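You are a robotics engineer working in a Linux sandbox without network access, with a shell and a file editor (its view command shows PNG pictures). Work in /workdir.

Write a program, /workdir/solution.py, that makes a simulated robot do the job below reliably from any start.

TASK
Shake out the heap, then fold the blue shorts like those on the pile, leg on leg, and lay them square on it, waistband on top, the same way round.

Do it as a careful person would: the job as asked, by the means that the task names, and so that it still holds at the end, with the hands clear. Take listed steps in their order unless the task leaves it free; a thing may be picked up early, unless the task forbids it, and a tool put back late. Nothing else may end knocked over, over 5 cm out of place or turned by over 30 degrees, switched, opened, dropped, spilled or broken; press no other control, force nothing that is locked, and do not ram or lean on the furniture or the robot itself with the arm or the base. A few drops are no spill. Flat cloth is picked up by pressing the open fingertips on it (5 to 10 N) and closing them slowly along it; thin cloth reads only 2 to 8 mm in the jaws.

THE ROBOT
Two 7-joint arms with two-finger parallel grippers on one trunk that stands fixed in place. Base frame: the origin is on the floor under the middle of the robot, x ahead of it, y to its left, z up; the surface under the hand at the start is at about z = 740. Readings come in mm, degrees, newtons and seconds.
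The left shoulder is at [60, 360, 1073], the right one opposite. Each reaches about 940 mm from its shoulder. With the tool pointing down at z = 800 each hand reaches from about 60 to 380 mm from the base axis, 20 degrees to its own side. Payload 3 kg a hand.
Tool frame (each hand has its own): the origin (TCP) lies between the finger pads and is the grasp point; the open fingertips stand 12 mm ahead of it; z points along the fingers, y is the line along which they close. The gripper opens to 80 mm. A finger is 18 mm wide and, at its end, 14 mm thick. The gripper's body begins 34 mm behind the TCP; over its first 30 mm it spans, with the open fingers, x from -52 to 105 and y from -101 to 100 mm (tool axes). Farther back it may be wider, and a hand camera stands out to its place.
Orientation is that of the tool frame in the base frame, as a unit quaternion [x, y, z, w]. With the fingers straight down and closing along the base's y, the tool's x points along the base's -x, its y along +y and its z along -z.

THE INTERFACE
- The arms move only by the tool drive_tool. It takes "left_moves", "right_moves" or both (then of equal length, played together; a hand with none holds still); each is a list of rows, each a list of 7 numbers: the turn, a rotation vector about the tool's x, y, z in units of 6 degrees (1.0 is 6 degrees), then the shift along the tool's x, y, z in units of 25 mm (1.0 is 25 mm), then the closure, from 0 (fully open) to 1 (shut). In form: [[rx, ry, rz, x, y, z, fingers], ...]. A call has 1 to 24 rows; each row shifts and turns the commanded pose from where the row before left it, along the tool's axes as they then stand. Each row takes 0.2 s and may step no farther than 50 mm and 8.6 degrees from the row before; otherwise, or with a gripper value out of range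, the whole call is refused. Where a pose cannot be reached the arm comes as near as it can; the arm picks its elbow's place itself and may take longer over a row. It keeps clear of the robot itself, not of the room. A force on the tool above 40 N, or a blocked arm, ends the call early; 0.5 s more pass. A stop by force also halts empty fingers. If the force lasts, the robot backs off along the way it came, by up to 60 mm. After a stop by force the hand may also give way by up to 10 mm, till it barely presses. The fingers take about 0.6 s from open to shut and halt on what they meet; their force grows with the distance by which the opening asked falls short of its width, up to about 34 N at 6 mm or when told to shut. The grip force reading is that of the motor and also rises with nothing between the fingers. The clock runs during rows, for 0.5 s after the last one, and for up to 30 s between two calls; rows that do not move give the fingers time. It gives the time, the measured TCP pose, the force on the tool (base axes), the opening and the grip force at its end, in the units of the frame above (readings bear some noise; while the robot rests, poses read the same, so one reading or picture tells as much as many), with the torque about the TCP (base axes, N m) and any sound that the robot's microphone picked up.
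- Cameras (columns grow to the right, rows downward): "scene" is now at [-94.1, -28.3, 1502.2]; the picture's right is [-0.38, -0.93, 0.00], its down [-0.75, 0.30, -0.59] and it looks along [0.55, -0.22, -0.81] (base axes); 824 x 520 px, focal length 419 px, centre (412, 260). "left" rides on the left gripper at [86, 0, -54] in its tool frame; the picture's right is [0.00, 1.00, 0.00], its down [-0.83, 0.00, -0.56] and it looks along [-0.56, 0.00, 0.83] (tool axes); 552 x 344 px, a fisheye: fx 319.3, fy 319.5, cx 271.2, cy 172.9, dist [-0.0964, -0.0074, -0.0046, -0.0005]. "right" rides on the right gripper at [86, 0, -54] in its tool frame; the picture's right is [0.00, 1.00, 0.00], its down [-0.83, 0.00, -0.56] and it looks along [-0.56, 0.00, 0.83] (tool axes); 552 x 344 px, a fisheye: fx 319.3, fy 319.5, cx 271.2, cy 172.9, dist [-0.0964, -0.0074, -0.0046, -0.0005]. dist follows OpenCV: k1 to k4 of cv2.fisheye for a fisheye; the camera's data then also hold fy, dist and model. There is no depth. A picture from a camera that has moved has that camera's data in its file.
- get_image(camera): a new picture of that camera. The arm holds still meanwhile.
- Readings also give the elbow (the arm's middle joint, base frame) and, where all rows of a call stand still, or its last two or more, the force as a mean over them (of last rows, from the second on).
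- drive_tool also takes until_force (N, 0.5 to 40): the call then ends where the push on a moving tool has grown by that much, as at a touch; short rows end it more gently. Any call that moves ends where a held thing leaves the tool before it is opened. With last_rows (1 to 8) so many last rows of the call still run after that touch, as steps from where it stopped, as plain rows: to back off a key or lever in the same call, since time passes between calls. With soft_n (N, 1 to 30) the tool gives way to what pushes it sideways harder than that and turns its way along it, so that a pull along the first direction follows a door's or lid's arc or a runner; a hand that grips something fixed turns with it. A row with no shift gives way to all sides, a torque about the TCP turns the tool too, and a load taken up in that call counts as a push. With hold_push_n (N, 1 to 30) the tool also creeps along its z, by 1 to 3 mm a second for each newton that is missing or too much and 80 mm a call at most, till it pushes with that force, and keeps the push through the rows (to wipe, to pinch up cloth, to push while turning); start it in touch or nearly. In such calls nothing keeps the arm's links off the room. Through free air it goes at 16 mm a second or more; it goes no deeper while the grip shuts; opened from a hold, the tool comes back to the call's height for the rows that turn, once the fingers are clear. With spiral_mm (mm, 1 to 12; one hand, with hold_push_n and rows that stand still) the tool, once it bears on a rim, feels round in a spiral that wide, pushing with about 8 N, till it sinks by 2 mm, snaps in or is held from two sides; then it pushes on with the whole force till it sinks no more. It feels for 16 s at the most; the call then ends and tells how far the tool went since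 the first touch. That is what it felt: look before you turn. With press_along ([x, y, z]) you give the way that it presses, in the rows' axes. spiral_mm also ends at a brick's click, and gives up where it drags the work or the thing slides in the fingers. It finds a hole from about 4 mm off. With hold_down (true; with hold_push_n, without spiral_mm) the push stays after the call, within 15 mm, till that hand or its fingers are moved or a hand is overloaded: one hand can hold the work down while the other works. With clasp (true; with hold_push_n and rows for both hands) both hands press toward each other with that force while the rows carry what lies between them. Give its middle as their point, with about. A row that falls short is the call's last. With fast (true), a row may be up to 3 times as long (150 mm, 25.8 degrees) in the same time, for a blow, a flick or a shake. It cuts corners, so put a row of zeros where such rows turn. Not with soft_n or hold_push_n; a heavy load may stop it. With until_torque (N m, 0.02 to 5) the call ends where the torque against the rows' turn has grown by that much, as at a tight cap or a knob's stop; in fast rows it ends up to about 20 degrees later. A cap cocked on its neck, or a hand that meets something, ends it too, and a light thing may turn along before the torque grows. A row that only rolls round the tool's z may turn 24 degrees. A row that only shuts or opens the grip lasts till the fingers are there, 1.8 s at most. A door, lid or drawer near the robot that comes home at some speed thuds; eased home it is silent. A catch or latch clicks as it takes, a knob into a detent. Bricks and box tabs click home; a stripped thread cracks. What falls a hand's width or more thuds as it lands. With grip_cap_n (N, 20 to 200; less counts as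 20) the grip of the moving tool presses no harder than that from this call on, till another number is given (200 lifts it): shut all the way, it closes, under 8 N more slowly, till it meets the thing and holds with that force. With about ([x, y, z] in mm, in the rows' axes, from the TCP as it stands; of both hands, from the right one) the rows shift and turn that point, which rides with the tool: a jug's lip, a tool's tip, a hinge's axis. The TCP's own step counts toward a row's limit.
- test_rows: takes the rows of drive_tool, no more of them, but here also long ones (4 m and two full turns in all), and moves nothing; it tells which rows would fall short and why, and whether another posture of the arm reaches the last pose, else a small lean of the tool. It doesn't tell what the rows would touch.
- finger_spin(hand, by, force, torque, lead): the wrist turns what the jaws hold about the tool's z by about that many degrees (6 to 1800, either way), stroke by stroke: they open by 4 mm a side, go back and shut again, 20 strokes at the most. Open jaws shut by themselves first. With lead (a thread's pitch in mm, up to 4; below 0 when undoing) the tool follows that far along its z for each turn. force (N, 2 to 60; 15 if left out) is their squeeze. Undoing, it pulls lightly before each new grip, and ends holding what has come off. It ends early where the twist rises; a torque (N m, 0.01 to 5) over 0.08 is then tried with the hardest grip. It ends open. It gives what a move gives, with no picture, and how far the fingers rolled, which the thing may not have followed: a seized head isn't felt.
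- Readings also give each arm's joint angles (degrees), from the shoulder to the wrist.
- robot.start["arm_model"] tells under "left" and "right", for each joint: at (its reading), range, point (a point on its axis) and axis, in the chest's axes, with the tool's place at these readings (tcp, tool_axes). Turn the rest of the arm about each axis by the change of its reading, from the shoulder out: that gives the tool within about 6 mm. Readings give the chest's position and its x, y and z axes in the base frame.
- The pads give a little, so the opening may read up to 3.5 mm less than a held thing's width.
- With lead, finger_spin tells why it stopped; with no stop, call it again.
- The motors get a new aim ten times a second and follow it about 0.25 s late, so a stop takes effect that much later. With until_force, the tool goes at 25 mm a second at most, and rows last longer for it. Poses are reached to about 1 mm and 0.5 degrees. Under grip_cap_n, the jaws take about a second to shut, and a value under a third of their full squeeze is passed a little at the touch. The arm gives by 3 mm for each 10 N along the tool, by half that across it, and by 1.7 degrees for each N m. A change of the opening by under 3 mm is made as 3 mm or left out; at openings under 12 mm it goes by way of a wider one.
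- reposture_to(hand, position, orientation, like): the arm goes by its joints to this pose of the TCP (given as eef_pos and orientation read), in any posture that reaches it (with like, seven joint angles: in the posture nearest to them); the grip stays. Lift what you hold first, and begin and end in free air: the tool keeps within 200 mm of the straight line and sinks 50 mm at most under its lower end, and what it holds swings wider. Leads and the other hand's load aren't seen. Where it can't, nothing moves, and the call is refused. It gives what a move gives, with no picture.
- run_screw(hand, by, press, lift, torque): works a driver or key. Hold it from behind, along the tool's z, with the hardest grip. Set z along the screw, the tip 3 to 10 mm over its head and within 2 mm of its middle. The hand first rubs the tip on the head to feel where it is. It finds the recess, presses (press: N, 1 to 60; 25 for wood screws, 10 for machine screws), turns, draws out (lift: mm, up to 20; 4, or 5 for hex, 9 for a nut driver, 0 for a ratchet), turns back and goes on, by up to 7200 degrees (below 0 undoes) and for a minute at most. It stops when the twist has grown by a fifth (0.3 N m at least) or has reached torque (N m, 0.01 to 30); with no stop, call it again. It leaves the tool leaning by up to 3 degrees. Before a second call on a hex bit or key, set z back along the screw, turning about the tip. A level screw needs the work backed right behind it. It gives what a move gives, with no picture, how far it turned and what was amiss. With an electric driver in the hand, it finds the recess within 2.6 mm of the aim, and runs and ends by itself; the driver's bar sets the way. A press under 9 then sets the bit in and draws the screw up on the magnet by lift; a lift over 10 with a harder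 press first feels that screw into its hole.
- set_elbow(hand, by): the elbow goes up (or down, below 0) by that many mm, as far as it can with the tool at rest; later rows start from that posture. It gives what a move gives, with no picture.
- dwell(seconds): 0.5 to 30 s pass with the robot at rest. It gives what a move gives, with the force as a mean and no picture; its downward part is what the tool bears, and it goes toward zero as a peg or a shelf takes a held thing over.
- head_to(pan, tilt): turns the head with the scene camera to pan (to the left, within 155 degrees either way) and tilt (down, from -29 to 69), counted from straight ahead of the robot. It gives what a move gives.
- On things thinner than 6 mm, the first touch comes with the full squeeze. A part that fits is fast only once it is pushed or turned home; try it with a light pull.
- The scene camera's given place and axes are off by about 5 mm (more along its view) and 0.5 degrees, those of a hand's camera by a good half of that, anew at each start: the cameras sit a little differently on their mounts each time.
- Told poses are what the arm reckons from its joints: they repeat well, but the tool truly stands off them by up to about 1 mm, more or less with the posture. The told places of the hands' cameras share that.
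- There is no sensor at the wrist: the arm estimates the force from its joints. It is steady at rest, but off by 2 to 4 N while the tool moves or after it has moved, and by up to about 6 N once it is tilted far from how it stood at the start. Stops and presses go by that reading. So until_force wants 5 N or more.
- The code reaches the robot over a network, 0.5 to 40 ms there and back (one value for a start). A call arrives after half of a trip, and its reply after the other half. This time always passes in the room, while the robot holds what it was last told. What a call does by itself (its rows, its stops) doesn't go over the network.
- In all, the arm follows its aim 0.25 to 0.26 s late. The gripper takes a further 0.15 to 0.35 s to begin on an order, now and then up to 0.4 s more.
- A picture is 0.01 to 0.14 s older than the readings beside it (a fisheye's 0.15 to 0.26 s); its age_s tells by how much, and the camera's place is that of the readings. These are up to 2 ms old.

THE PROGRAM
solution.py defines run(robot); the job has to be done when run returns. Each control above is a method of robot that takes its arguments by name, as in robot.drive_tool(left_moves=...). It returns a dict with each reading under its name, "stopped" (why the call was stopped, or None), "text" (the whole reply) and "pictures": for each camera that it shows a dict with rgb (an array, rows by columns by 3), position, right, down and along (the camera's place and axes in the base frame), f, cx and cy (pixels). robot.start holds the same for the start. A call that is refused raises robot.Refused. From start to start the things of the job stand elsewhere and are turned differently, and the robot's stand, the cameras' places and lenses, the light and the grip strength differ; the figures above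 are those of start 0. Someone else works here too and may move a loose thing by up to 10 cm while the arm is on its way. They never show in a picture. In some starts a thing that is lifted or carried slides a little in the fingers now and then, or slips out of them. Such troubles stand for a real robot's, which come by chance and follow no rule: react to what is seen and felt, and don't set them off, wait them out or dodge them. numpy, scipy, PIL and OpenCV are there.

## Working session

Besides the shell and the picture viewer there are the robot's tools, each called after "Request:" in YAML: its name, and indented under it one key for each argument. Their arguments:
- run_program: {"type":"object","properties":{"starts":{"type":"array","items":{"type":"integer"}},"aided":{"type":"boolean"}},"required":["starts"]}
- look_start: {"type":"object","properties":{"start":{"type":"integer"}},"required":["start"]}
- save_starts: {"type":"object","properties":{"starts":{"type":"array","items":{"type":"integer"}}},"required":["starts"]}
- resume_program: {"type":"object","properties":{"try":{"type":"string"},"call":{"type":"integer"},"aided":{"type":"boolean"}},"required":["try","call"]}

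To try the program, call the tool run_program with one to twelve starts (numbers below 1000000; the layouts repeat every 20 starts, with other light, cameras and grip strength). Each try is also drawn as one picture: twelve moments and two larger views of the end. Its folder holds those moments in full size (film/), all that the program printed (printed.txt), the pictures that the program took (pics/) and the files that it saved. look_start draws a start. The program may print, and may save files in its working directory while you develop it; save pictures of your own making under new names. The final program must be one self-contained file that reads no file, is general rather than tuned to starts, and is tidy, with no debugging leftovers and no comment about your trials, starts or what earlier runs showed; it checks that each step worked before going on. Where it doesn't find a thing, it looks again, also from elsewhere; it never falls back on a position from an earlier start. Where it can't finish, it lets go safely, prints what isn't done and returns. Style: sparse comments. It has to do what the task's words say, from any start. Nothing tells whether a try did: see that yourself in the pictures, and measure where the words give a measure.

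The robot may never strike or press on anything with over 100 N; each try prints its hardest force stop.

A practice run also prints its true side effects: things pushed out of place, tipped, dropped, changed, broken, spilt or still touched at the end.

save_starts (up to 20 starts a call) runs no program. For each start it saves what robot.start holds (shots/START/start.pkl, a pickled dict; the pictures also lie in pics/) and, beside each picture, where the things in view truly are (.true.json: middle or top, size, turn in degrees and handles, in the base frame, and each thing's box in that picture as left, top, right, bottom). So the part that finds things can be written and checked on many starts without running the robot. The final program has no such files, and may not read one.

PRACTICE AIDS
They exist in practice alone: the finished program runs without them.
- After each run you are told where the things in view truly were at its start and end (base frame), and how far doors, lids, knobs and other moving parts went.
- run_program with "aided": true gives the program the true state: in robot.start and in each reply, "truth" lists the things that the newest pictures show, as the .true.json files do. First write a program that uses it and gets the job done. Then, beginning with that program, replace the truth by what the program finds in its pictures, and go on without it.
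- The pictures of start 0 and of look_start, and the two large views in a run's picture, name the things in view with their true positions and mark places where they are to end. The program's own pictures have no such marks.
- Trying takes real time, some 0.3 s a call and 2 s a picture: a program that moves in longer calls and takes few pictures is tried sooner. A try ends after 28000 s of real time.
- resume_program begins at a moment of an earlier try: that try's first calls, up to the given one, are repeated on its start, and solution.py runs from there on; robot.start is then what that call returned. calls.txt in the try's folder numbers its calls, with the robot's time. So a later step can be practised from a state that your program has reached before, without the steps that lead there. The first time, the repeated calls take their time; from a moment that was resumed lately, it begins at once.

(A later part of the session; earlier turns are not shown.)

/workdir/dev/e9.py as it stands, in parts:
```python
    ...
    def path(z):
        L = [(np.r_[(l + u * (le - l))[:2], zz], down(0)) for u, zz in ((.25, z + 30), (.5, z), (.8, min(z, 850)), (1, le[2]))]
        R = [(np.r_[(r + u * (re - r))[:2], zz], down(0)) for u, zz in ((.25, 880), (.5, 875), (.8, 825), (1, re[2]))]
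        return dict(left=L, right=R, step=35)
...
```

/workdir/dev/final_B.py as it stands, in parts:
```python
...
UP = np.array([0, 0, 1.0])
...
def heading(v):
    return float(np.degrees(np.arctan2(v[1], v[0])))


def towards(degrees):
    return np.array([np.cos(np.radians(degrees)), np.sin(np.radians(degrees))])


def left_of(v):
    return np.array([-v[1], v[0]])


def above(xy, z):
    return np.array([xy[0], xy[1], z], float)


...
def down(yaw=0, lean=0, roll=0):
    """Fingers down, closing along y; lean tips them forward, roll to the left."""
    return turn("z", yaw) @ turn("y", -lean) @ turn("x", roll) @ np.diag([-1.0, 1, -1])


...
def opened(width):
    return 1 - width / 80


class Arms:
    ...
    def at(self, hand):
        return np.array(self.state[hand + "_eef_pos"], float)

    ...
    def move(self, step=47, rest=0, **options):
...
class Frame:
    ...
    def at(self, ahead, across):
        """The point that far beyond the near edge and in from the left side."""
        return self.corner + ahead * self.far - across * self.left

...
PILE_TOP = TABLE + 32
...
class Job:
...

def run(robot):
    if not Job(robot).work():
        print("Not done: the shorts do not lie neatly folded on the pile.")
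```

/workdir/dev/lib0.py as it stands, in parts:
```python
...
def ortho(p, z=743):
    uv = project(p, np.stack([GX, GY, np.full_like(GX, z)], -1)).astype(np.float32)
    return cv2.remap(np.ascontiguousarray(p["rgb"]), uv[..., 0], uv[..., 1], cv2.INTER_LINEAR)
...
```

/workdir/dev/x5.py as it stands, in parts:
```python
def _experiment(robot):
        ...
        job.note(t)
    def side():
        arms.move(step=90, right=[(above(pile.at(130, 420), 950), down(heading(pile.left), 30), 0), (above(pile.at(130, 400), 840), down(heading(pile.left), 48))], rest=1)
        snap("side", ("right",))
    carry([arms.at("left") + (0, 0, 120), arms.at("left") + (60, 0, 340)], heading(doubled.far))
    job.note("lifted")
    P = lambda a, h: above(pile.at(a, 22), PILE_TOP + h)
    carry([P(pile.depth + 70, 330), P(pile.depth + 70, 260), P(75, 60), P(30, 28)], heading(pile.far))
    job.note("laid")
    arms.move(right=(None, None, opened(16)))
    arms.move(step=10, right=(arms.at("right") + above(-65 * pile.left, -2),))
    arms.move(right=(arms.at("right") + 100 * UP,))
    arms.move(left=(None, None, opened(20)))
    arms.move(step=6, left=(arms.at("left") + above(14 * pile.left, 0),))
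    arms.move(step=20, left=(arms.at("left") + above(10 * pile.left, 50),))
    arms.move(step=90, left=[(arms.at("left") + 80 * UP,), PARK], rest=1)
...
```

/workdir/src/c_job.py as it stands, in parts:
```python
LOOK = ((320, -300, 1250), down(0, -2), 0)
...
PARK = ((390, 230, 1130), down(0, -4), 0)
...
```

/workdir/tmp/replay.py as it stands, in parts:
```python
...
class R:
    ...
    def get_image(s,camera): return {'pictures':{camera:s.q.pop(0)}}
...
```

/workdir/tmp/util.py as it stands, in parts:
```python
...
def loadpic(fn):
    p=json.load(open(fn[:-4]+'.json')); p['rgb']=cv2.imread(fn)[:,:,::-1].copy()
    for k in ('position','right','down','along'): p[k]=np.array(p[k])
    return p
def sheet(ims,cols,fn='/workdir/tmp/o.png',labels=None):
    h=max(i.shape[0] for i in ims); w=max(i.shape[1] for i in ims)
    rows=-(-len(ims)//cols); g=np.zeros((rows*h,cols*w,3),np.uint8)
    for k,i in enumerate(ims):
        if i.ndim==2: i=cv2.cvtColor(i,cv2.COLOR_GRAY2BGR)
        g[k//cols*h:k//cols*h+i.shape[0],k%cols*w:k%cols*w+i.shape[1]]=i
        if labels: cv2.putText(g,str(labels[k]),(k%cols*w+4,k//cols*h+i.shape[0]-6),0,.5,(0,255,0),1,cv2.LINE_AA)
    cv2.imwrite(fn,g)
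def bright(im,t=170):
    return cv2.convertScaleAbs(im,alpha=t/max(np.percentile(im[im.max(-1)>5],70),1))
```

Request:
resume_program:
  try: "031_start111"
  call: 115
  aided: true

```text
start 111: the program ran to its end; ended at 241 s after 23 calls; force stops 0; side effects: none; picture: runs/033_start111/film.png
truly, at the start (base frame, mm): blue work shorts middle [463.0, -174.0, 774.0], its own corners (two of the hem, then the upper outer ends) [[484.0, -218.0, 741.0], [495.0, -105.0, 741.0], [501.0, -96.0, 766.0], [502.0, -213.0, 762.0]], the middle of its top edge [462.0, -90.0, 784.0], 18% lying open; folded work shorts middle [462.0, 190.0, 764.0], turned -85.0 degrees; folded work shorts middle [453.0, 189.0, 748.0], turned -86.0 degrees
truly, at the end (base frame, mm): blue work shorts middle [451.0, 201.0, 784.0], its own corners (two of the hem, then the upper outer ends) [[507.0, 31.0, 758.0], [487.0, 54.0, 780.0], [606.0, 161.0, 792.0], [599.0, 157.0, 783.0]], the middle of its top edge [590.0, 329.0, 787.0], 30% lying open; folded work shorts middle [462.0, 190.0, 764.0], turned -85.0 degrees; folded work shorts middle [453.0, 189.0, 748.0], turned -86.0 degrees
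begin top 820.0 own [[507.0, 31.0, 758.0], [487.0, 55.0, 779.0], [597.0, 200.0, 815.0], [598.0, 164.0, 794.0]] neck [588.0, 336.0, 787.0] open 0.31 c [450.0, 203.0, 784.0]
close top 820.0 own [[507.0, 31.0, 758.0], [487.0, 55.0, 779.0], [597.0, 200.0, 815.0], [598.0, 164.0, 794.0]] neck [588.0, 336.0, 787.0] open 0.31 c [450.0, 203.0, 784.0]
force [1.7, 0.5, 2.1]
force [0.5, 2.8, 0.7]
stroke 808 top 815.0 own [[507.0, 31.0, 758.0], [487.0, 55.0, 779.0], [604.0, 176.0, 802.0], [598.0, 163.0, 791.0]] neck [588.0, 334.0, 787.0] open 0.31 c [451.0, 202.0, 784.0]
force [1.9, 0.8, 0.6]
force [-1.0, 1.7, 1.5]
stroke 800 top 819.0 own [[507.0, 31.0, 758.0], [487.0, 54.0, 780.0], [605.0, 160.0, 792.0], [599.0, 157.0, 783.0]] neck [590.0, 329.0, 787.0] open 0.3 c [451.0, 201.0, 784.0]
pat [569.  226.1 792.2] [1.0, 1.7, 4.4]
pat 130 top 819.0 own [[507.0, 31.0, 758.0], [487.0, 54.0, 780.0], [605.0, 161.0, 792.0], [599.0, 157.0, 783.0]] neck [590.0, 329.0, 787.0] open 0.3 c [451.0, 201.0, 784.0]
pat [571.4 196.1 791.8] [-0.3, 3.6, 5.0]
pat 160 top 819.0 own [[507.0, 31.0, 758.0], [487.0, 54.0, 780.0], [606.0, 161.0, 792.0], [599.0, 157.0, 783.0]] neck [590.0, 329.0, 787.0] open 0.3 c [451.0, 201.0, 784.0]
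```

```bash
cd /workdir; cp dev/final_B.py solution.py; ls runs/033_start111/pics; cd tmp; python3 - <<'E'
from util import *
import glob
fs=sorted(glob.glob('/workdir/runs/033_start111/pics/*left.png'))
ims=[bright(cv2.imread(f)) for f in fs]
sheet(ims,3,labels=[f[-12:] for f in fs])
E
```

```text
143_left.json
143_left.png
144_left.json
144_left.png
147_left.json
147_left.png
152_left.json
152_left.png
158_left.json
158_left.png
164_left.json
164_left.png
169_left.json
169_left.png
```

View /workdir/tmp/o.png

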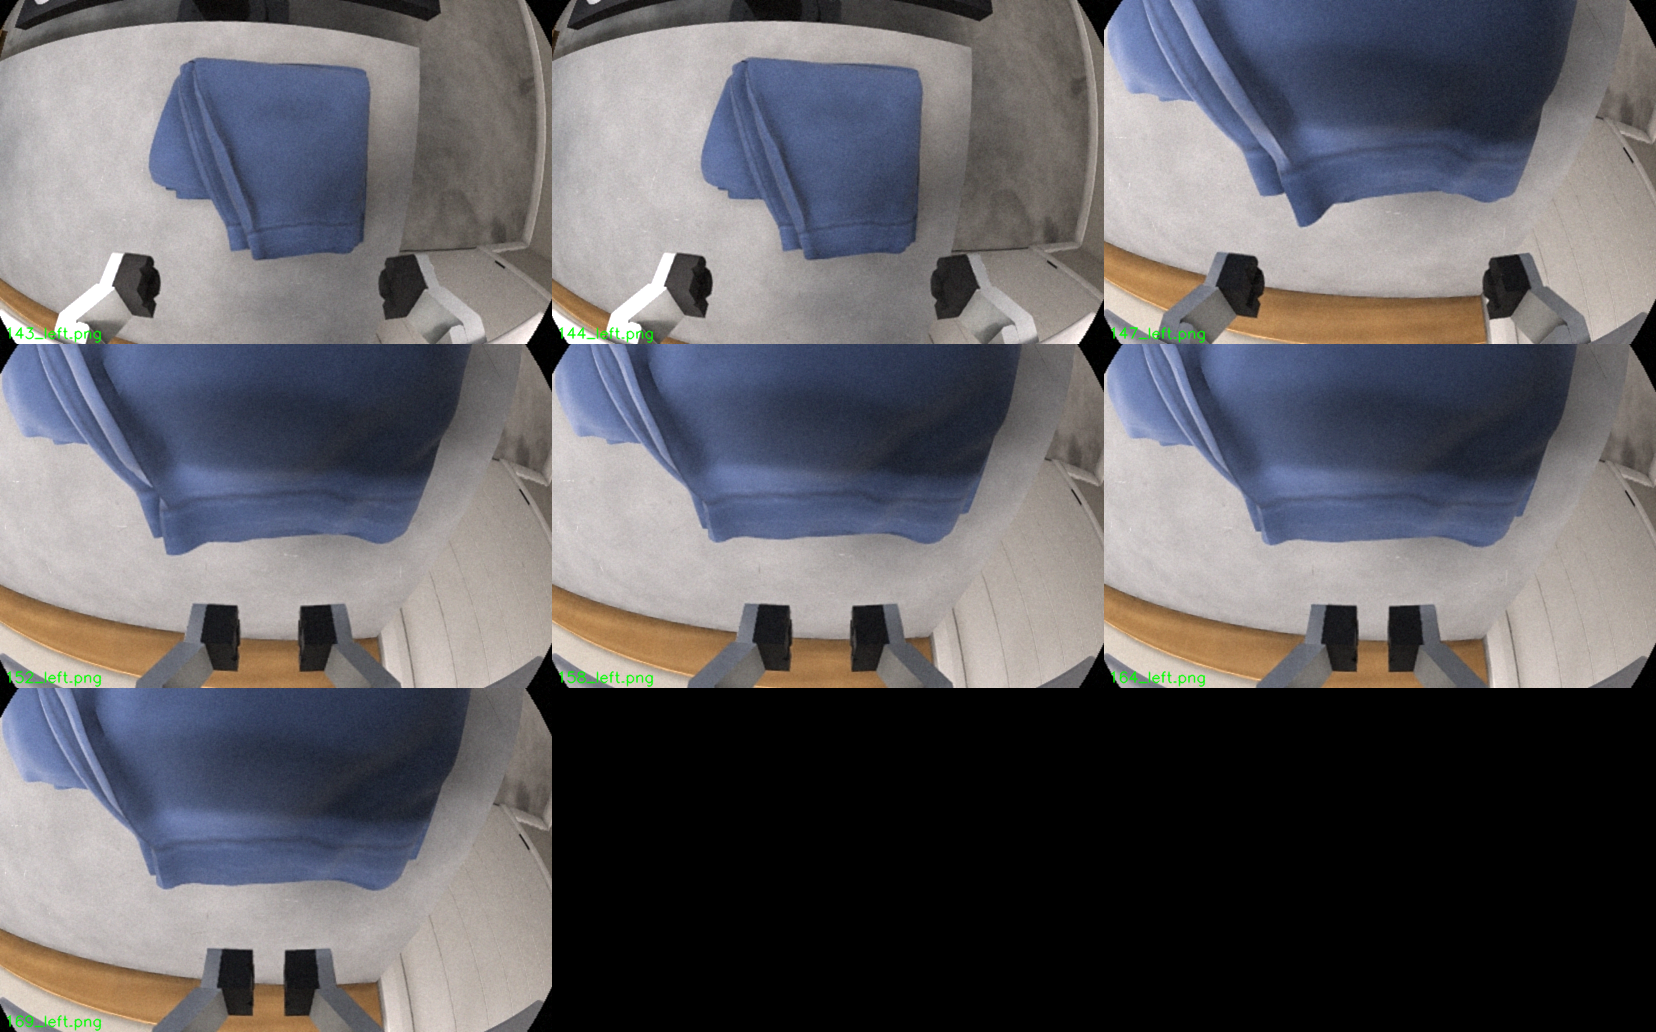

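```bash
cd /workdir; grep -h -i "top" runs/029_start4*/log.txt | tail -5 | cut -c1-300; cat > dev/exp_tail.py <<'E'


def smooth(self):
    arms, pile = self.arms, self.pile
    strokes = [[(above(pile.at(ahead, seam + across), PILE_TOP + height + up),)
                for across, up in ((-80, 45), (-80, 8), (0, 0), (35, 0), (35, 45))]
               for ahead, seam, height in ((240, 190, 28), (160, 220, 35), (80, 248, 35))]
    arms.move(step=70, left=(strokes[0][0][0] + 60 * UP, down(heading(pile.far) - 90), opened(20)))
    for stroke in strokes:
        arms.move(step=25, left=stroke)
        yield


def run(robot):
    job = Job(robot)
    arms = job.arms

    def tell(label):
        truth = robot.get_image(camera="left")["truth"]
        shorts = [t for t in truth if t["name"].startswith("blue")][0]
        print(label, "top", shorts["top_z"], "own", shorts["own_corners"], "neck", shorts["neck"], "open", shorts["lies_open"], "c", shorts["centre"])
        return truth

    truth = tell("begin")
    top = max((t for t in truth if t["name"].startswith("folded")), key=lambda t: t["centre"][2])
    far = towards(top["yaw"] + 90)
    left = left_of(far)
    corner = np.array(top["centre"][:2]) - 136 * far + 156.5 * left

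    class Pile:
        pass
    job.pile = pile = Pile()
    pile.far, pile.at = far, lambda a, b: corner + a * far - b * left
    yaw = heading(far)
    for _ in smooth(job):
        tell("stroke")
    arms.move(step=70, left=[(above(arms.at("left"), 900),), (above(pile.at(200, 160), 930), down(yaw, 10), 0)], rest=2)
    tell("close")
    arms.move(step=70, left=(above(pile.at(145, 145), 1135), down(yaw, -26)), rest=2)
    tell("top")
    arms.move(step=70, left=(above(pile.at(120, 330), 900), down(yaw - 90, 10)), rest=2)
    tell("side")
E
cat > dev/mkexp.py <<'E'
s=open('/workdir/dev/final_B.py').read()
s=s[:s.index('\n\ndef run(robot):')]
open('/workdir/solution.py','w').write(s+open('/workdir/dev/exp_tail.py').read())
E
python3 dev/mkexp.py; python3 -c "import solution"
```

```text
span 205 t=38 n=18 L[360 304 804] w79.9 F[-1 1 1] R[403 103 804] w79.9 F[-0 1 -2] | [502 -196 741] [493 -67 741] [388 -67 745] [363 -216 742] o0.18 top853
span 206 t=58 n=27 L[357 350 804] w79.9 F[1 -0 2] R[319 148 804] w79.8 F[-0 -0 -1] | [502 -196 741] [493 -67 741] [388 -67 746] [363 -216 742] o0.18 top853
span 207 t=82 n=36 L[445 366 805] w79.9 F[-1 0 -0] R[458 160 805] w79.9 F[0 2 -1] | [502 -196 741] [493 -67 741] [388 -67 745] [363 -216 742] o0.18 top853
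pile [397. 343.] -10.0 269 307 t=2 n=2 L[390 230 1130] w80.0 F[1 -1 -0] R[320 -300 1250] w80.0 F[-1 2 1] | [398 -134 741] [407 -263 741] [512 -262 745] [537 -114 742] o0.18 top855
pile [404. 327.] 8.7 270 304 t=3 n=2 L[390 230 1130] w80.0 F[-0 -1 -1] R[321 -300 1250] w80.0 F[1 1 1] | [502 -196 741] [493 -67 741] [388 -67 745] [363 -216 742] o0.18 top855
```

Request:
resume_program:
  try: "031_start111"
  call: 115
  aided: true

```text
start 111: the program ran to its end; ended at 226 s after 14 calls; force stops 0; side effects: none; picture: runs/034_start111/film.png
truly, at the start (base frame, mm): blue work shorts middle [463.0, -174.0, 774.0], its own corners (two of the hem, then the upper outer ends) [[484.0, -218.0, 741.0], [495.0, -105.0, 741.0], [501.0, -96.0, 766.0], [502.0, -213.0, 762.0]], the middle of its top edge [462.0, -90.0, 784.0], 18% lying open; folded work shorts middle [462.0, 190.0, 764.0], turned -85.0 degrees; folded work shorts middle [453.0, 189.0, 748.0], turned -86.0 degrees
truly, at the end (base frame, mm): blue work shorts middle [451.0, 200.0, 784.0], its own corners (two of the hem, then the upper outer ends) [[507.0, 31.0, 758.0], [487.0, 54.0, 780.0], [604.0, 159.0, 792.0], [599.0, 157.0, 782.0]], the middle of its top edge [590.0, 328.0, 788.0], 30% lying open; folded work shorts middle [462.0, 190.0, 764.0], turned -85.0 degrees; folded work shorts middle [453.0, 189.0, 748.0], turned -86.0 degrees
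begin top 820.0 own [[507.0, 31.0, 758.0], [487.0, 55.0, 779.0], [597.0, 200.0, 815.0], [598.0, 164.0, 794.0]] neck [588.0, 336.0, 787.0] open 0.31 c [450.0, 203.0, 784.0]
stroke top 819.0 own [[507.0, 31.0, 758.0], [487.0, 54.0, 780.0], [604.0, 159.0, 792.0], [599.0, 157.0, 783.0]] neck [590.0, 328.0, 788.0] open 0.3 c [451.0, 201.0, 784.0]
stroke top 820.0 own [[507.0, 31.0, 758.0], [487.0, 54.0, 780.0], [604.0, 159.0, 792.0], [599.0, 157.0, 782.0]] neck [590.0, 328.0, 788.0] open 0.3 c [451.0, 200.0, 784.0]
stroke top 819.0 own [[507.0, 31.0, 758.0], [487.0, 54.0, 780.0], [604.0, 159.0, 792.0], [599.0, 157.0, 782.0]] neck [590.0, 328.0, 788.0] open 0.3 c [451.0, 200.0, 784.0]
close top 819.0 own [[507.0, 31.0, 758.0], [487.0, 54.0, 780.0], [604.0, 159.0, 792.0], [599.0, 157.0, 782.0]] neck [590.0, 328.0, 788.0] open 0.3 c [451.0, 200.0, 784.0]
top top 819.0 own [[507.0, 31.0, 758.0], [487.0, 54.0, 780.0], [604.0, 159.0, 792.0], [599.0, 157.0, 782.0]] neck [590.0, 328.0, 788.0] open 0.3 c [451.0, 200.0, 784.0]
side top 819.0 own [[507.0, 31.0, 758.0], [487.0, 54.0, 780.0], [604.0, 159.0, 792.0], [599.0, 157.0, 782.0]] neck [590.0, 328.0, 788.0] open 0.3 c [451.0, 200.0, 784.0]
```

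```bash
cd /workdir; cp dev/final_B.py solution.py; cat > tmp/pp.py <<'E'
from util import *
import glob,sys
fs=sorted(glob.glob(f'/workdir/runs/{sys.argv[1]}*/pics/*left.png'))
ims=[bright(cv2.imread(f)) for f in fs]
sheet(ims,3,labels=[f[-12:] for f in fs])
E
cd tmp; python3 pp.py 034
```

```text
(no output)
```

View /workdir/tmp/o.png

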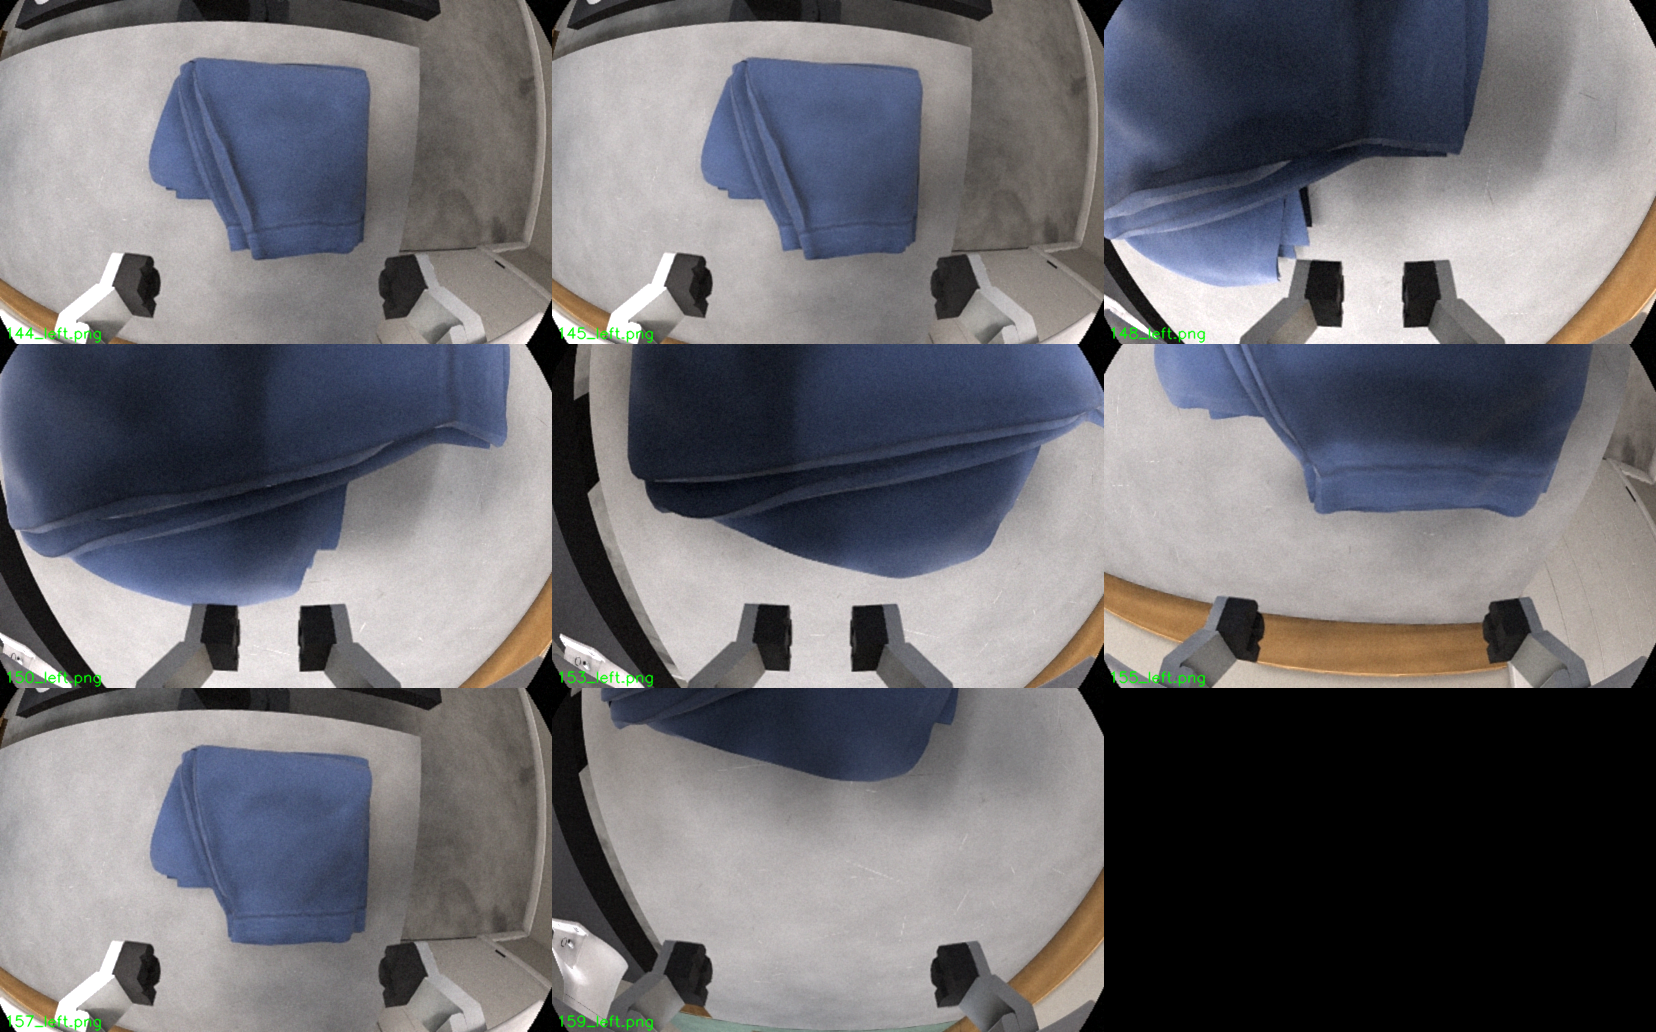

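```bash
cd /workdir; for d in runs/027* runs/029* runs/030* runs/026*; do [ -f $d/log.txt ] && echo $(basename $d) $(grep -E "top[0-9]+" $d/log.txt | tail -1 | sed 's/.*|//' | cut -c1-200); done; python3 -c "
import cv2,glob
ims=[cv2.resize(cv2.imread(f)[:,:],None,fx=1,fy=1) for f in sorted(glob.glob('/workdir/runs/034_start111/film/*'))[-1:]]
print(ims[0].shape)
cv2.imwrite('/workdir/tmp/o2.png',ims[0])"
```

```text
027_start40 [608 90 783] [529 103 773] [702 210 806] [694 217 789] o0.3 top810
027_start41 [587 54 782] [554 57 773] [640 193 792] [640 184 784] o0.31 top807
027_start42 [592 64 781] [555 66 773] [662 209 797] [653 197 786] o0.32 top813
027_start43 [578 129 775] [598 113 784] [685 215 788] [669 233 792] o0.31 top808
027_start44 [578 69 787] [553 42 780] [649 193 797] [639 195 783] o0.32 top806
027_start45 [524 28 783] [506 39 774] [613 131 804] [610 121 789] o0.3 top809
027_start46 [504 12 769] [492 28 774] [644 136 788] [631 126 783] o0.31 top811
027_start47 [500 79 773] [518 71 777] [622 156 785] [624 192 791] o0.32 top807
027_start48 [592 22 789] [575 30 774] [696 147 793] [690 143 775] o0.32 top809
027_start49 [305 -597 757] [278 -14 756] [731 -104 765] [728 -471 750] o0.92 top768 L=w1+15 R=w0+14
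027_start50 [550 82 774] [586 86 778] [669 177 785] [676 190 787] o0.32 top808
027_start51 [471 19 765] [485 52 785] [606 174 783] [607 195 791] o0.33 top800
029_start40 [484 -218 741] [495 -106 741] [501 -96 766] [503 -214 762] o0.19 top838
029_start41 [398 -134 741] [407 -263 741] [512 -262 746] [537 -114 742] o0.18 top855
029_start45 [502 -196 741] [493 -67 741] [388 -67 745] [363 -216 742] o0.18 top853
029_start46 [398 -134 741] [407 -263 741] [512 -262 745] [537 -114 742] o0.18 top855
029_start49 [502 -196 741] [493 -67 741] [388 -67 745] [363 -216 742] o0.18 top855
029_start51 [484 -217 741] [495 -105 741] [501 -96 766] [503 -214 762] o0.19 top838
030_start100
030_start101
030_start103
030_start105
030_start112
030_start113
030_start114
030_start115
030_start116
030_start117
030_start118
030_start119
026_start20 [426 -194 742] [463 -279 741] [682 -276 744] [550 -129 744] o0.21 top854
026_start21 [448 -166 741] [403 -250 749] [680 -281 750] [568 -172 742] o0.2 top834
026_start22 [469 -280 746] [500 -274 748] [676 -274 742] [652 -268 749] o0.16 top861
026_start23 [450 -156 742] [447 -287 749] [593 -245 786] [508 -177 753] o0.17 top855
026_start25 [441 -260 745] [461 -267 746] [684 -239 741] [659 -283 757] o0.17 top850
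026_start26 [461 -260 743] [440 -285 755] [709 -221 751] [687 -196 741] o0.2 top863
026_start28 [572 -47 841] [506 -538 824] [500 -468 1299] [487 -89 1301] o0.1 top1310 L=w0+23 R=w1+20
026_start30 [477 -167 745] [462 -286 758] [611 -286 753] [586 -164 741] o0.21 top852
026_start33 [432 -242 744] [452 -240 746] [693 -257 749] [694 -257 746] o0.2 top861
026_start34 [475 -551 1273] [499 -3 1306] [535 -79 851] [507 -433 836] o0.16 top1324 L=h1+8 R=h0+45
026_start35 [432 -164 742] [474 -313 741] [639 -249 750] [596 -114 742] o0.21 top876
026_start38 [454 -265 741] [433 -204 742] [591 -200 743] [623 -251 741] o0.21 top867
(400, 640, 3)
```

```bash
cd /workdir; python3 - <<'E'
s=open('dev/exp_tail.py').read()
i=s.index('    for _ in smooth(job):')
s=s[:i]+'''    def side():
        arms.move(step=70, left=(above(pile.at(145, 145), 1135), down(yaw, -26)), rest=2)
        tell("top")
        arms.move(step=70, left=[(above(pile.at(-40, 130), 1000), down(yaw, 25), 0), (above(pile.at(-40, 130), 860),)], rest=2)
        tell("front")
        arms.move(step=70, left=PARK)
        arms.move(step=70, right=[(above(pile.at(135, 400), 950), down(yaw + 90, 30)), (above(pile.at(135, 400), 825),)], rest=2)
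        robot.get_image(camera="right")
        arms.move(step=70, right=[(above(pile.at(135, 400), 950),), LOOK], rest=2)
    side()
    for _ in smooth(job):
        pass
    side()
'''
open('dev/exp_tail.py','w').write(s)
E
python3 dev/mkexp.py; python3 -c "import solution"; sed -i 's/\*left.png/*t.png/' tmp/pp.py
```

```text
(no output)
```

Request:
resume_program:
  try: "031_start111"
  call: 115
  aided: true

```text
start 111: the program ran to its end; ended at 244 s after 21 calls; force stops 0; side effects: none; picture: runs/035_start111/film.png
truly, at the start (base frame, mm): blue work shorts middle [463.0, -174.0, 774.0], its own corners (two of the hem, then the upper outer ends) [[484.0, -218.0, 741.0], [495.0, -105.0, 741.0], [501.0, -96.0, 766.0], [502.0, -213.0, 762.0]], the middle of its top edge [462.0, -90.0, 784.0], 18% lying open; folded work shorts middle [462.0, 190.0, 764.0], turned -85.0 degrees; folded work shorts middle [453.0, 189.0, 748.0], turned -86.0 degrees
truly, at the end (base frame, mm): blue work shorts middle [451.0, 200.0, 784.0], its own corners (two of the hem, then the upper outer ends) [[507.0, 31.0, 758.0], [487.0, 54.0, 780.0], [605.0, 157.0, 791.0], [599.0, 156.0, 782.0]], the middle of its top edge [591.0, 326.0, 788.0], 30% lying open; folded work shorts middle [462.0, 190.0, 764.0], turned -85.0 degrees; folded work shorts middle [453.0, 189.0, 748.0], turned -86.0 degrees
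begin top 820.0 own [[507.0, 31.0, 758.0], [487.0, 55.0, 779.0], [597.0, 200.0, 815.0], [598.0, 164.0, 794.0]] neck [588.0, 336.0, 787.0] open 0.31 c [450.0, 203.0, 784.0]
top top 820.0 own [[507.0, 31.0, 758.0], [487.0, 55.0, 779.0], [597.0, 200.0, 815.0], [598.0, 164.0, 794.0]] neck [588.0, 336.0, 787.0] open 0.31 c [450.0, 203.0, 784.0]
front top 820.0 own [[507.0, 31.0, 758.0], [487.0, 55.0, 779.0], [597.0, 200.0, 815.0], [598.0, 164.0, 794.0]] neck [588.0, 336.0, 787.0] open 0.31 c [450.0, 203.0, 784.0]
top top 820.0 own [[507.0, 31.0, 758.0], [487.0, 54.0, 780.0], [605.0, 157.0, 791.0], [599.0, 156.0, 782.0]] neck [591.0, 326.0, 788.0] open 0.3 c [451.0, 200.0, 784.0]
front top 820.0 own [[507.0, 31.0, 758.0], [487.0, 54.0, 780.0], [605.0, 157.0, 791.0], [599.0, 156.0, 782.0]] neck [591.0, 326.0, 788.0] open 0.3 c [451.0, 200.0, 784.0]
```

```bash
cd /workdir; cp dev/final_B.py solution.py; cd tmp; python3 pp.py 035
```

```text
(no output)
```

View /workdir/tmp/o.png

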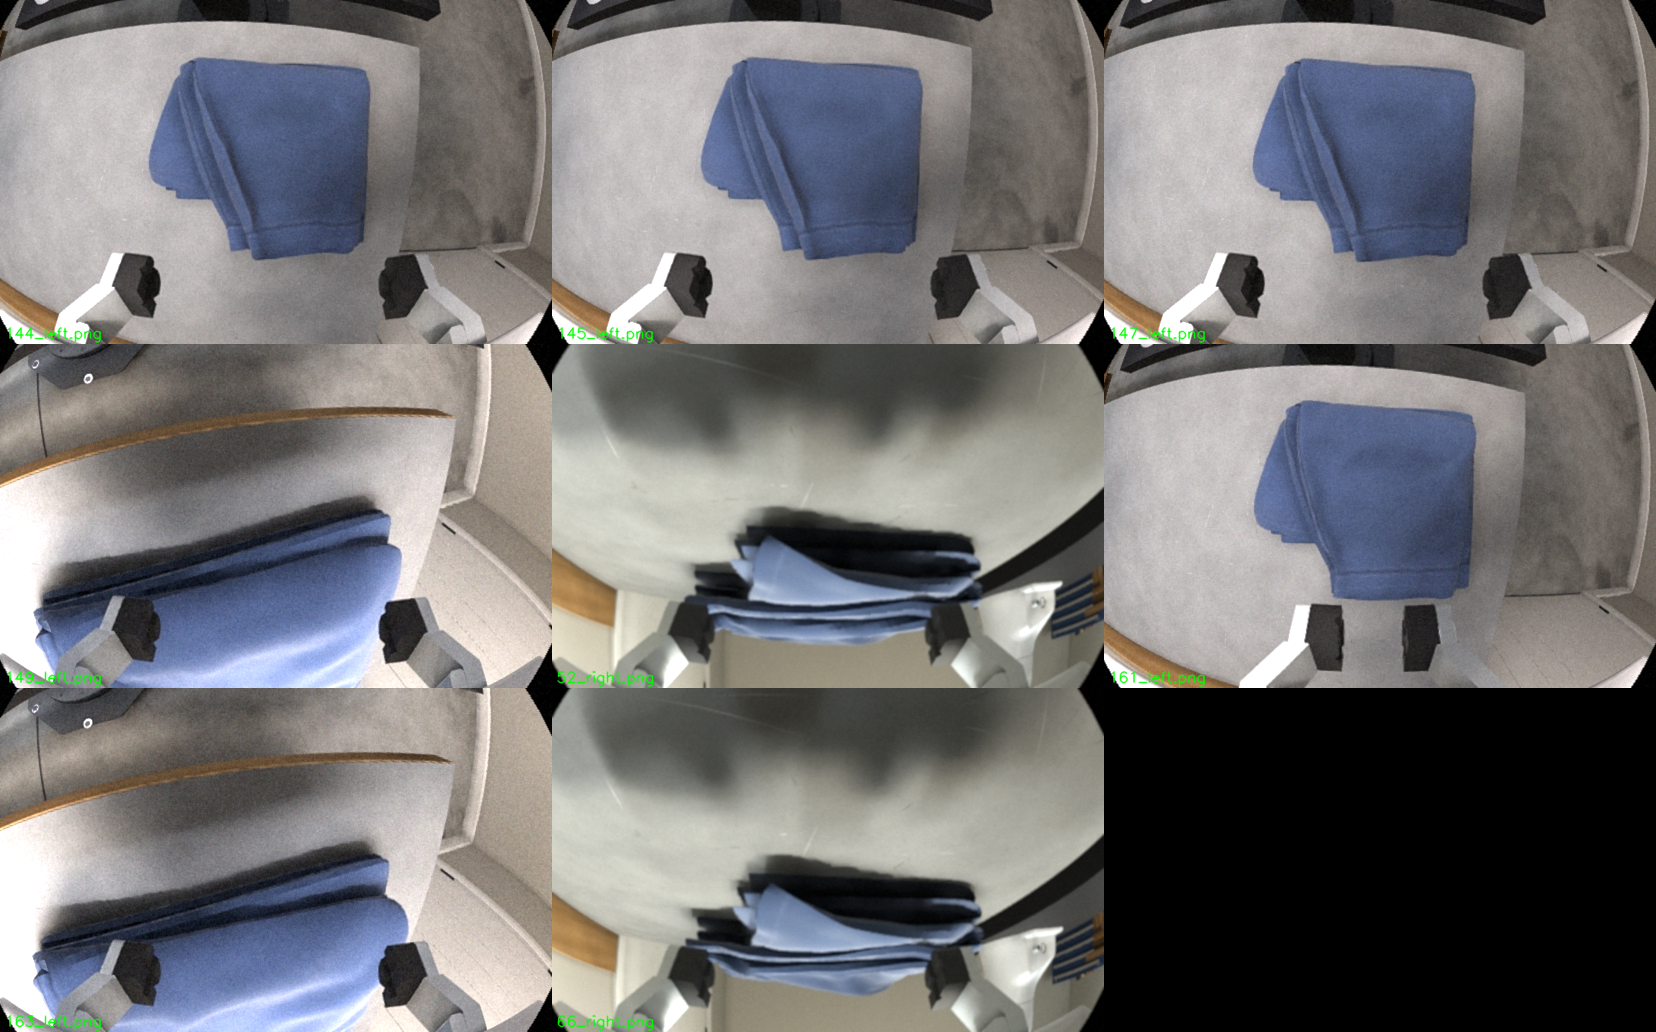

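```bash
cd /workdir; python3 - <<'E'
s=open('dev/exp_tail.py').read()
i=s.index('def smooth'); j=s.index('def run')
s=s[:i]+'''def smooth(self):
    arms, pile = self.arms, self.pile
    arms.move(step=70, left=(above(pile.at(240, 110), PILE_TOP + 130), down(heading(pile.far) - 90), opened(16)))
    for ahead, seam, height in ((75, 250, 34), (130, 231, 34), (185, 212, 33), (240, 192, 29)):
        arms.move(step=25, left=[(above(pile.at(ahead, seam + across), PILE_TOP + height + up),)
                                 for across, up in ((-80, 40), (-75, 10), (-15, 0))])
        arms.move(step=5, until_force=7, left=(arms.at("left") - 20 * UP,))
        print(arms.at("left"), arms.state["left_ft_force"])
        arms.move(step=25, left=(arms.at("left") + 50 * UP,))
        yield


'''+s[j:]
s=s.replace('''    side()
    for _ in smooth(job):
        pass
''','''    for _ in smooth(job):
        tell("stroke")
''')
open('dev/exp_tail.py','w').write(s)
E
python3 dev/mkexp.py; python3 -c "import solution"
```

```text
(no output)
```

Request:
resume_program:
  try: "031_start111"
  call: 115
  aided: true

```text
start 111: the program ran to its end; ended at 244 s after 26 calls; force stops 0; side effects: none; picture: runs/036_start111/film.png
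truly, at the start (base frame, mm): blue work shorts middle [463.0, -174.0, 774.0], its own corners (two of the hem, then the upper outer ends) [[484.0, -218.0, 741.0], [495.0, -105.0, 741.0], [501.0, -96.0, 766.0], [502.0, -213.0, 762.0]], the middle of its top edge [462.0, -90.0, 784.0], 18% lying open; folded work shorts middle [462.0, 190.0, 764.0], turned -85.0 degrees; folded work shorts middle [453.0, 189.0, 748.0], turned -86.0 degrees
truly, at the end (base frame, mm): blue work shorts middle [451.0, 201.0, 784.0], its own corners (two of the hem, then the upper outer ends) [[507.0, 31.0, 758.0], [487.0, 55.0, 780.0], [608.0, 169.0, 794.0], [599.0, 159.0, 784.0]], the middle of its top edge [589.0, 333.0, 787.0], 30% lying open; folded work shorts middle [462.0, 190.0, 764.0], turned -85.0 degrees; folded work shorts middle [453.0, 189.0, 748.0], turned -86.0 degrees
begin top 820.0 own [[507.0, 31.0, 758.0], [487.0, 55.0, 779.0], [597.0, 200.0, 815.0], [598.0, 164.0, 794.0]] neck [588.0, 336.0, 787.0] open 0.31 c [450.0, 203.0, 784.0]
[408.4 106.7 794.6] [-0.7, 2.0, 5.1]
stroke top 817.0 own [[507.0, 31.0, 758.0], [487.0, 55.0, 779.0], [601.0, 191.0, 813.0], [597.0, 164.0, 794.0]] neck [588.0, 336.0, 787.0] open 0.31 c [451.0, 202.0, 784.0]
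[461.4 130.2 794.6] [1.3, 2.1, 4.9]
stroke top 815.0 own [[507.0, 31.0, 758.0], [487.0, 55.0, 780.0], [602.0, 188.0, 812.0], [597.0, 164.0, 793.0]] neck [588.0, 335.0, 787.0] open 0.31 c [451.0, 202.0, 784.0]
[515.1 153.7 793.9] [-1.2, 1.2, 5.2]
stroke top 818.0 own [[507.0, 31.0, 758.0], [487.0, 55.0, 780.0], [606.0, 174.0, 804.0], [598.0, 162.0, 791.0]] neck [589.0, 333.0, 787.0] open 0.3 c [451.0, 201.0, 784.0]
[567.6 179.2 792. ] [1.3, 2.7, 4.2]
stroke top 819.0 own [[507.0, 31.0, 758.0], [487.0, 55.0, 780.0], [608.0, 169.0, 794.0], [599.0, 159.0, 784.0]] neck [589.0, 333.0, 787.0] open 0.3 c [451.0, 201.0, 784.0]
top top 819.0 own [[507.0, 31.0, 758.0], [487.0, 55.0, 780.0], [608.0, 169.0, 794.0], [599.0, 159.0, 784.0]] neck [589.0, 333.0, 787.0] open 0.3 c [451.0, 201.0, 784.0]
front top 819.0 own [[507.0, 31.0, 758.0], [487.0, 55.0, 780.0], [608.0, 169.0, 794.0], [599.0, 159.0, 784.0]] neck [589.0, 333.0, 787.0] open 0.3 c [451.0, 201.0, 784.0]
```

```bash
cd /workdir; cp dev/final_B.py solution.py; cd tmp; python3 pp.py 036
```

```text
(no output)
```

View /workdir/tmp/o.png

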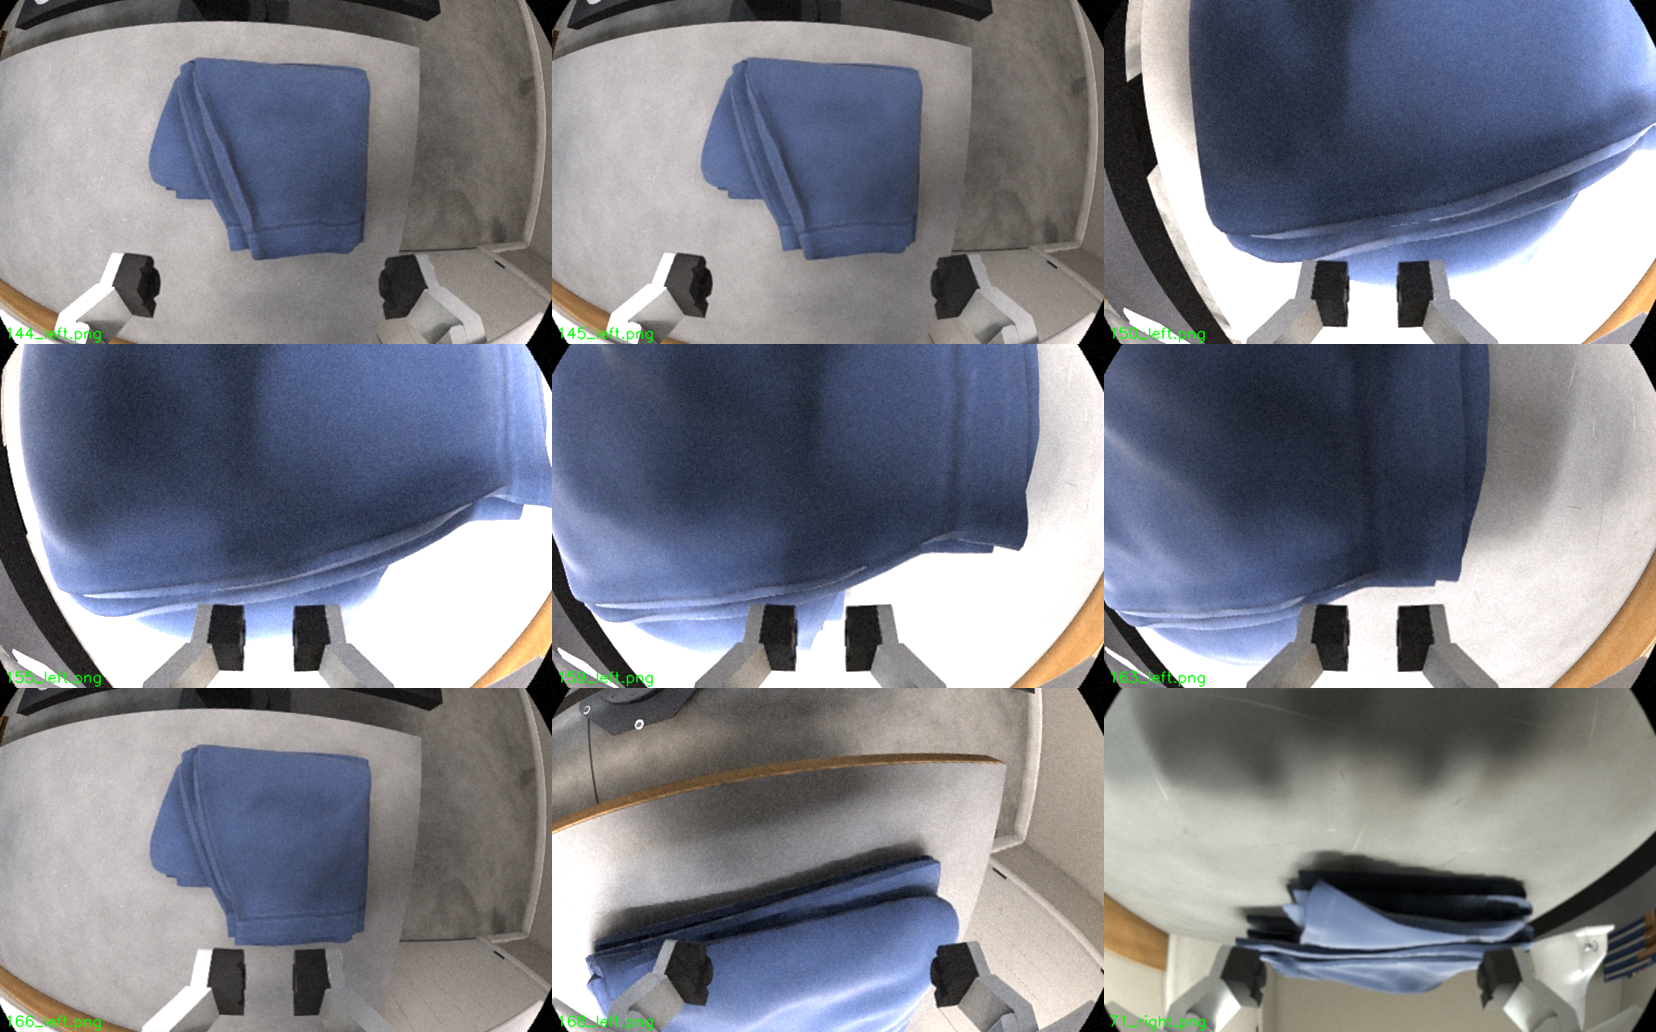

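```bash
cd /workdir/tmp; python3 replay.py 031 111,104,106,109,110,102 | grep -o "dbl\[[^]]*\]\|031_start[0-9]*\|END.*" | tr '\n' ' '; python3 - <<'E'
from replay import *
ims=[];lb=[]
for name in ['031_start111','031_start104','032_start144','032_start145','032_start158','032_start140']:
    d='/workdir/runs/'+name
    ev=[e for e in pickle.load(open(f'/tmp/ev_{name}.pkl','rb')) if 'dbl' in e[2]]
    n,k,t,p=ev[-1]
    ims.append(bright(ortho(p,748,230,800,-640,-250,1.5,False),150)); lb.append(name[-3:]+' '+n)
for name in ['031_start111','031_start104','032_start144','032_start145','032_start158','032_start140']:
    d='/workdir/runs/'+name
    ev=[e for e in pickle.load(open(f'/tmp/ev_{name}.pkl','rb')) if 'dbl' in e[2]]
    n=int(ev[-1][0].split('_')[0])
    f=[f for f in sorted(glob.glob(d+'/pics/*right.png')) if int(os.path.basename(f).split('_')[0])>n][0]
    ims.append(bright(ortho(loadpic(f),748,300,700,-660,-400,1.0,False),150)); lb.append(name[-3:]+' '+os.path.basename(f))
sheet(ims,6,labels=lb)
E
```

```text
031_start102 dbl[466 120 192 244 272 314 2] END[13 9 -1 -8 31* 32*]REJ | 250:48 | 318:142 | 341:180 band[[326,-78],[296,-447]] | 344:181 band[[327,-78],[296,-446]] | 347:181 band[[328,-78],[297,-448]] | 380:103 | 383:70 | 432:153 | 455:186 band[[303,-109],[295,-478]] |  dbl[474 119 192 238 270 316 4] END[10 -3 -2 -1 11 25] 031_start104 dbl[460 116 186 242 274 314 6] END[16 13 8 -5 22* 25]REJ 031_start106 dbl[464 116 183 234 265 303 4] END[17 11 13 2 16 16] 031_start109 dbl[457 117 183 244 272 307 2] END[26 2 11 -8 19 21] 031_start110 dbl[464 116 186 239 262 300 3] END[19 8 6 -0 -7* 11]REJ | 268:49 | 320:191 band[[292,-116],[300,-484]] |  dbl[461 117 190 245 271 314 7] END[33 23* 16 -8 10 25]REJ | 413:47 | 478:138 band[[450,32],[398,-258]] | 501:179 | 533:136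 | 555:153 band[[351,-277],[477,-616]] | 587:165 band[[311,-128],[336,-486]] |  dbl[466 116 187 236 269 322 6] END[16 12 -1 -4 22* 25]REJ 031_start111 dbl[465 114 182 229 257 290 3] END[25 8 13 -4 16 18] 
```

View /workdir/tmp/o.png

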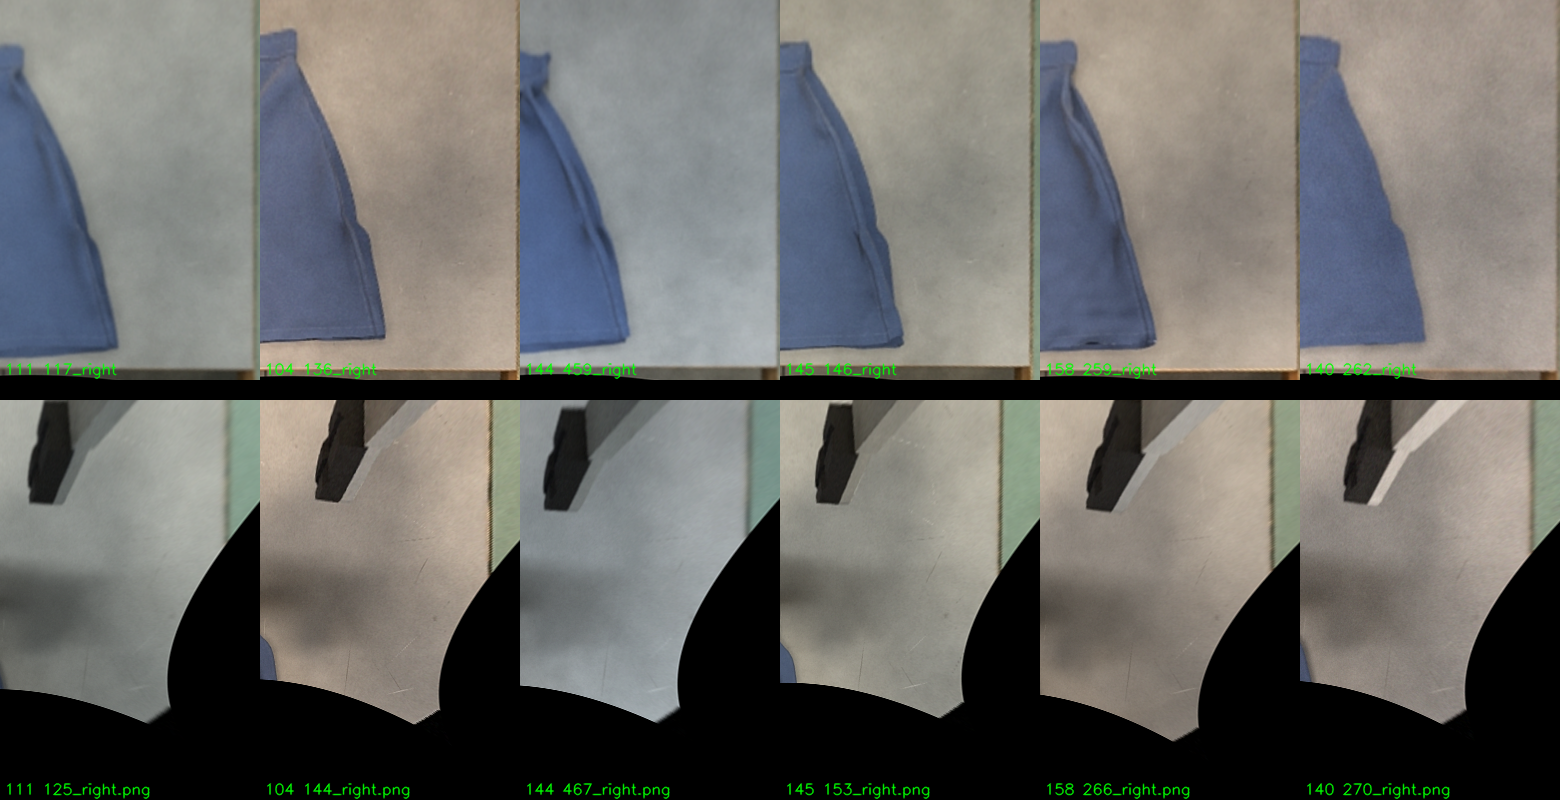

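```bash
cd /workdir/tmp; python3 - <<'E'
from replay import *
ims=[];lb=[]
names=['031_start111','031_start104','032_start144','032_start145','032_start158','032_start140']
for name in names:
    ev=[e for e in pickle.load(open(f'/tmp/ev_{name}.pkl','rb')) if 'open' in e[2]]
    n,k,t,p=ev[-1]
    ims.append(bright(ortho(p,748,230,800,-640,60,2.6,False),150)); lb.append(name[-3:]+' '+n)
for name in names:
    ev=[e for e in pickle.load(open(f'/tmp/ev_{name}.pkl','rb')) if 'dbl' in e[2]]
    n,k,t,p=ev[-1]
    im=ortho(p,748,230,800,-420,-80,1.25,False); g=im.astype(np.float32); m=np.median(g[150:300,60:150],axis=(0,1))
    ims.append(np.clip((g/m-1)*330+130,0,255).astype(np.uint8)); lb.append(name[-3:]+' '+n)
sheet(ims,6,labels=lb)
E
```

```text
(no output)
```

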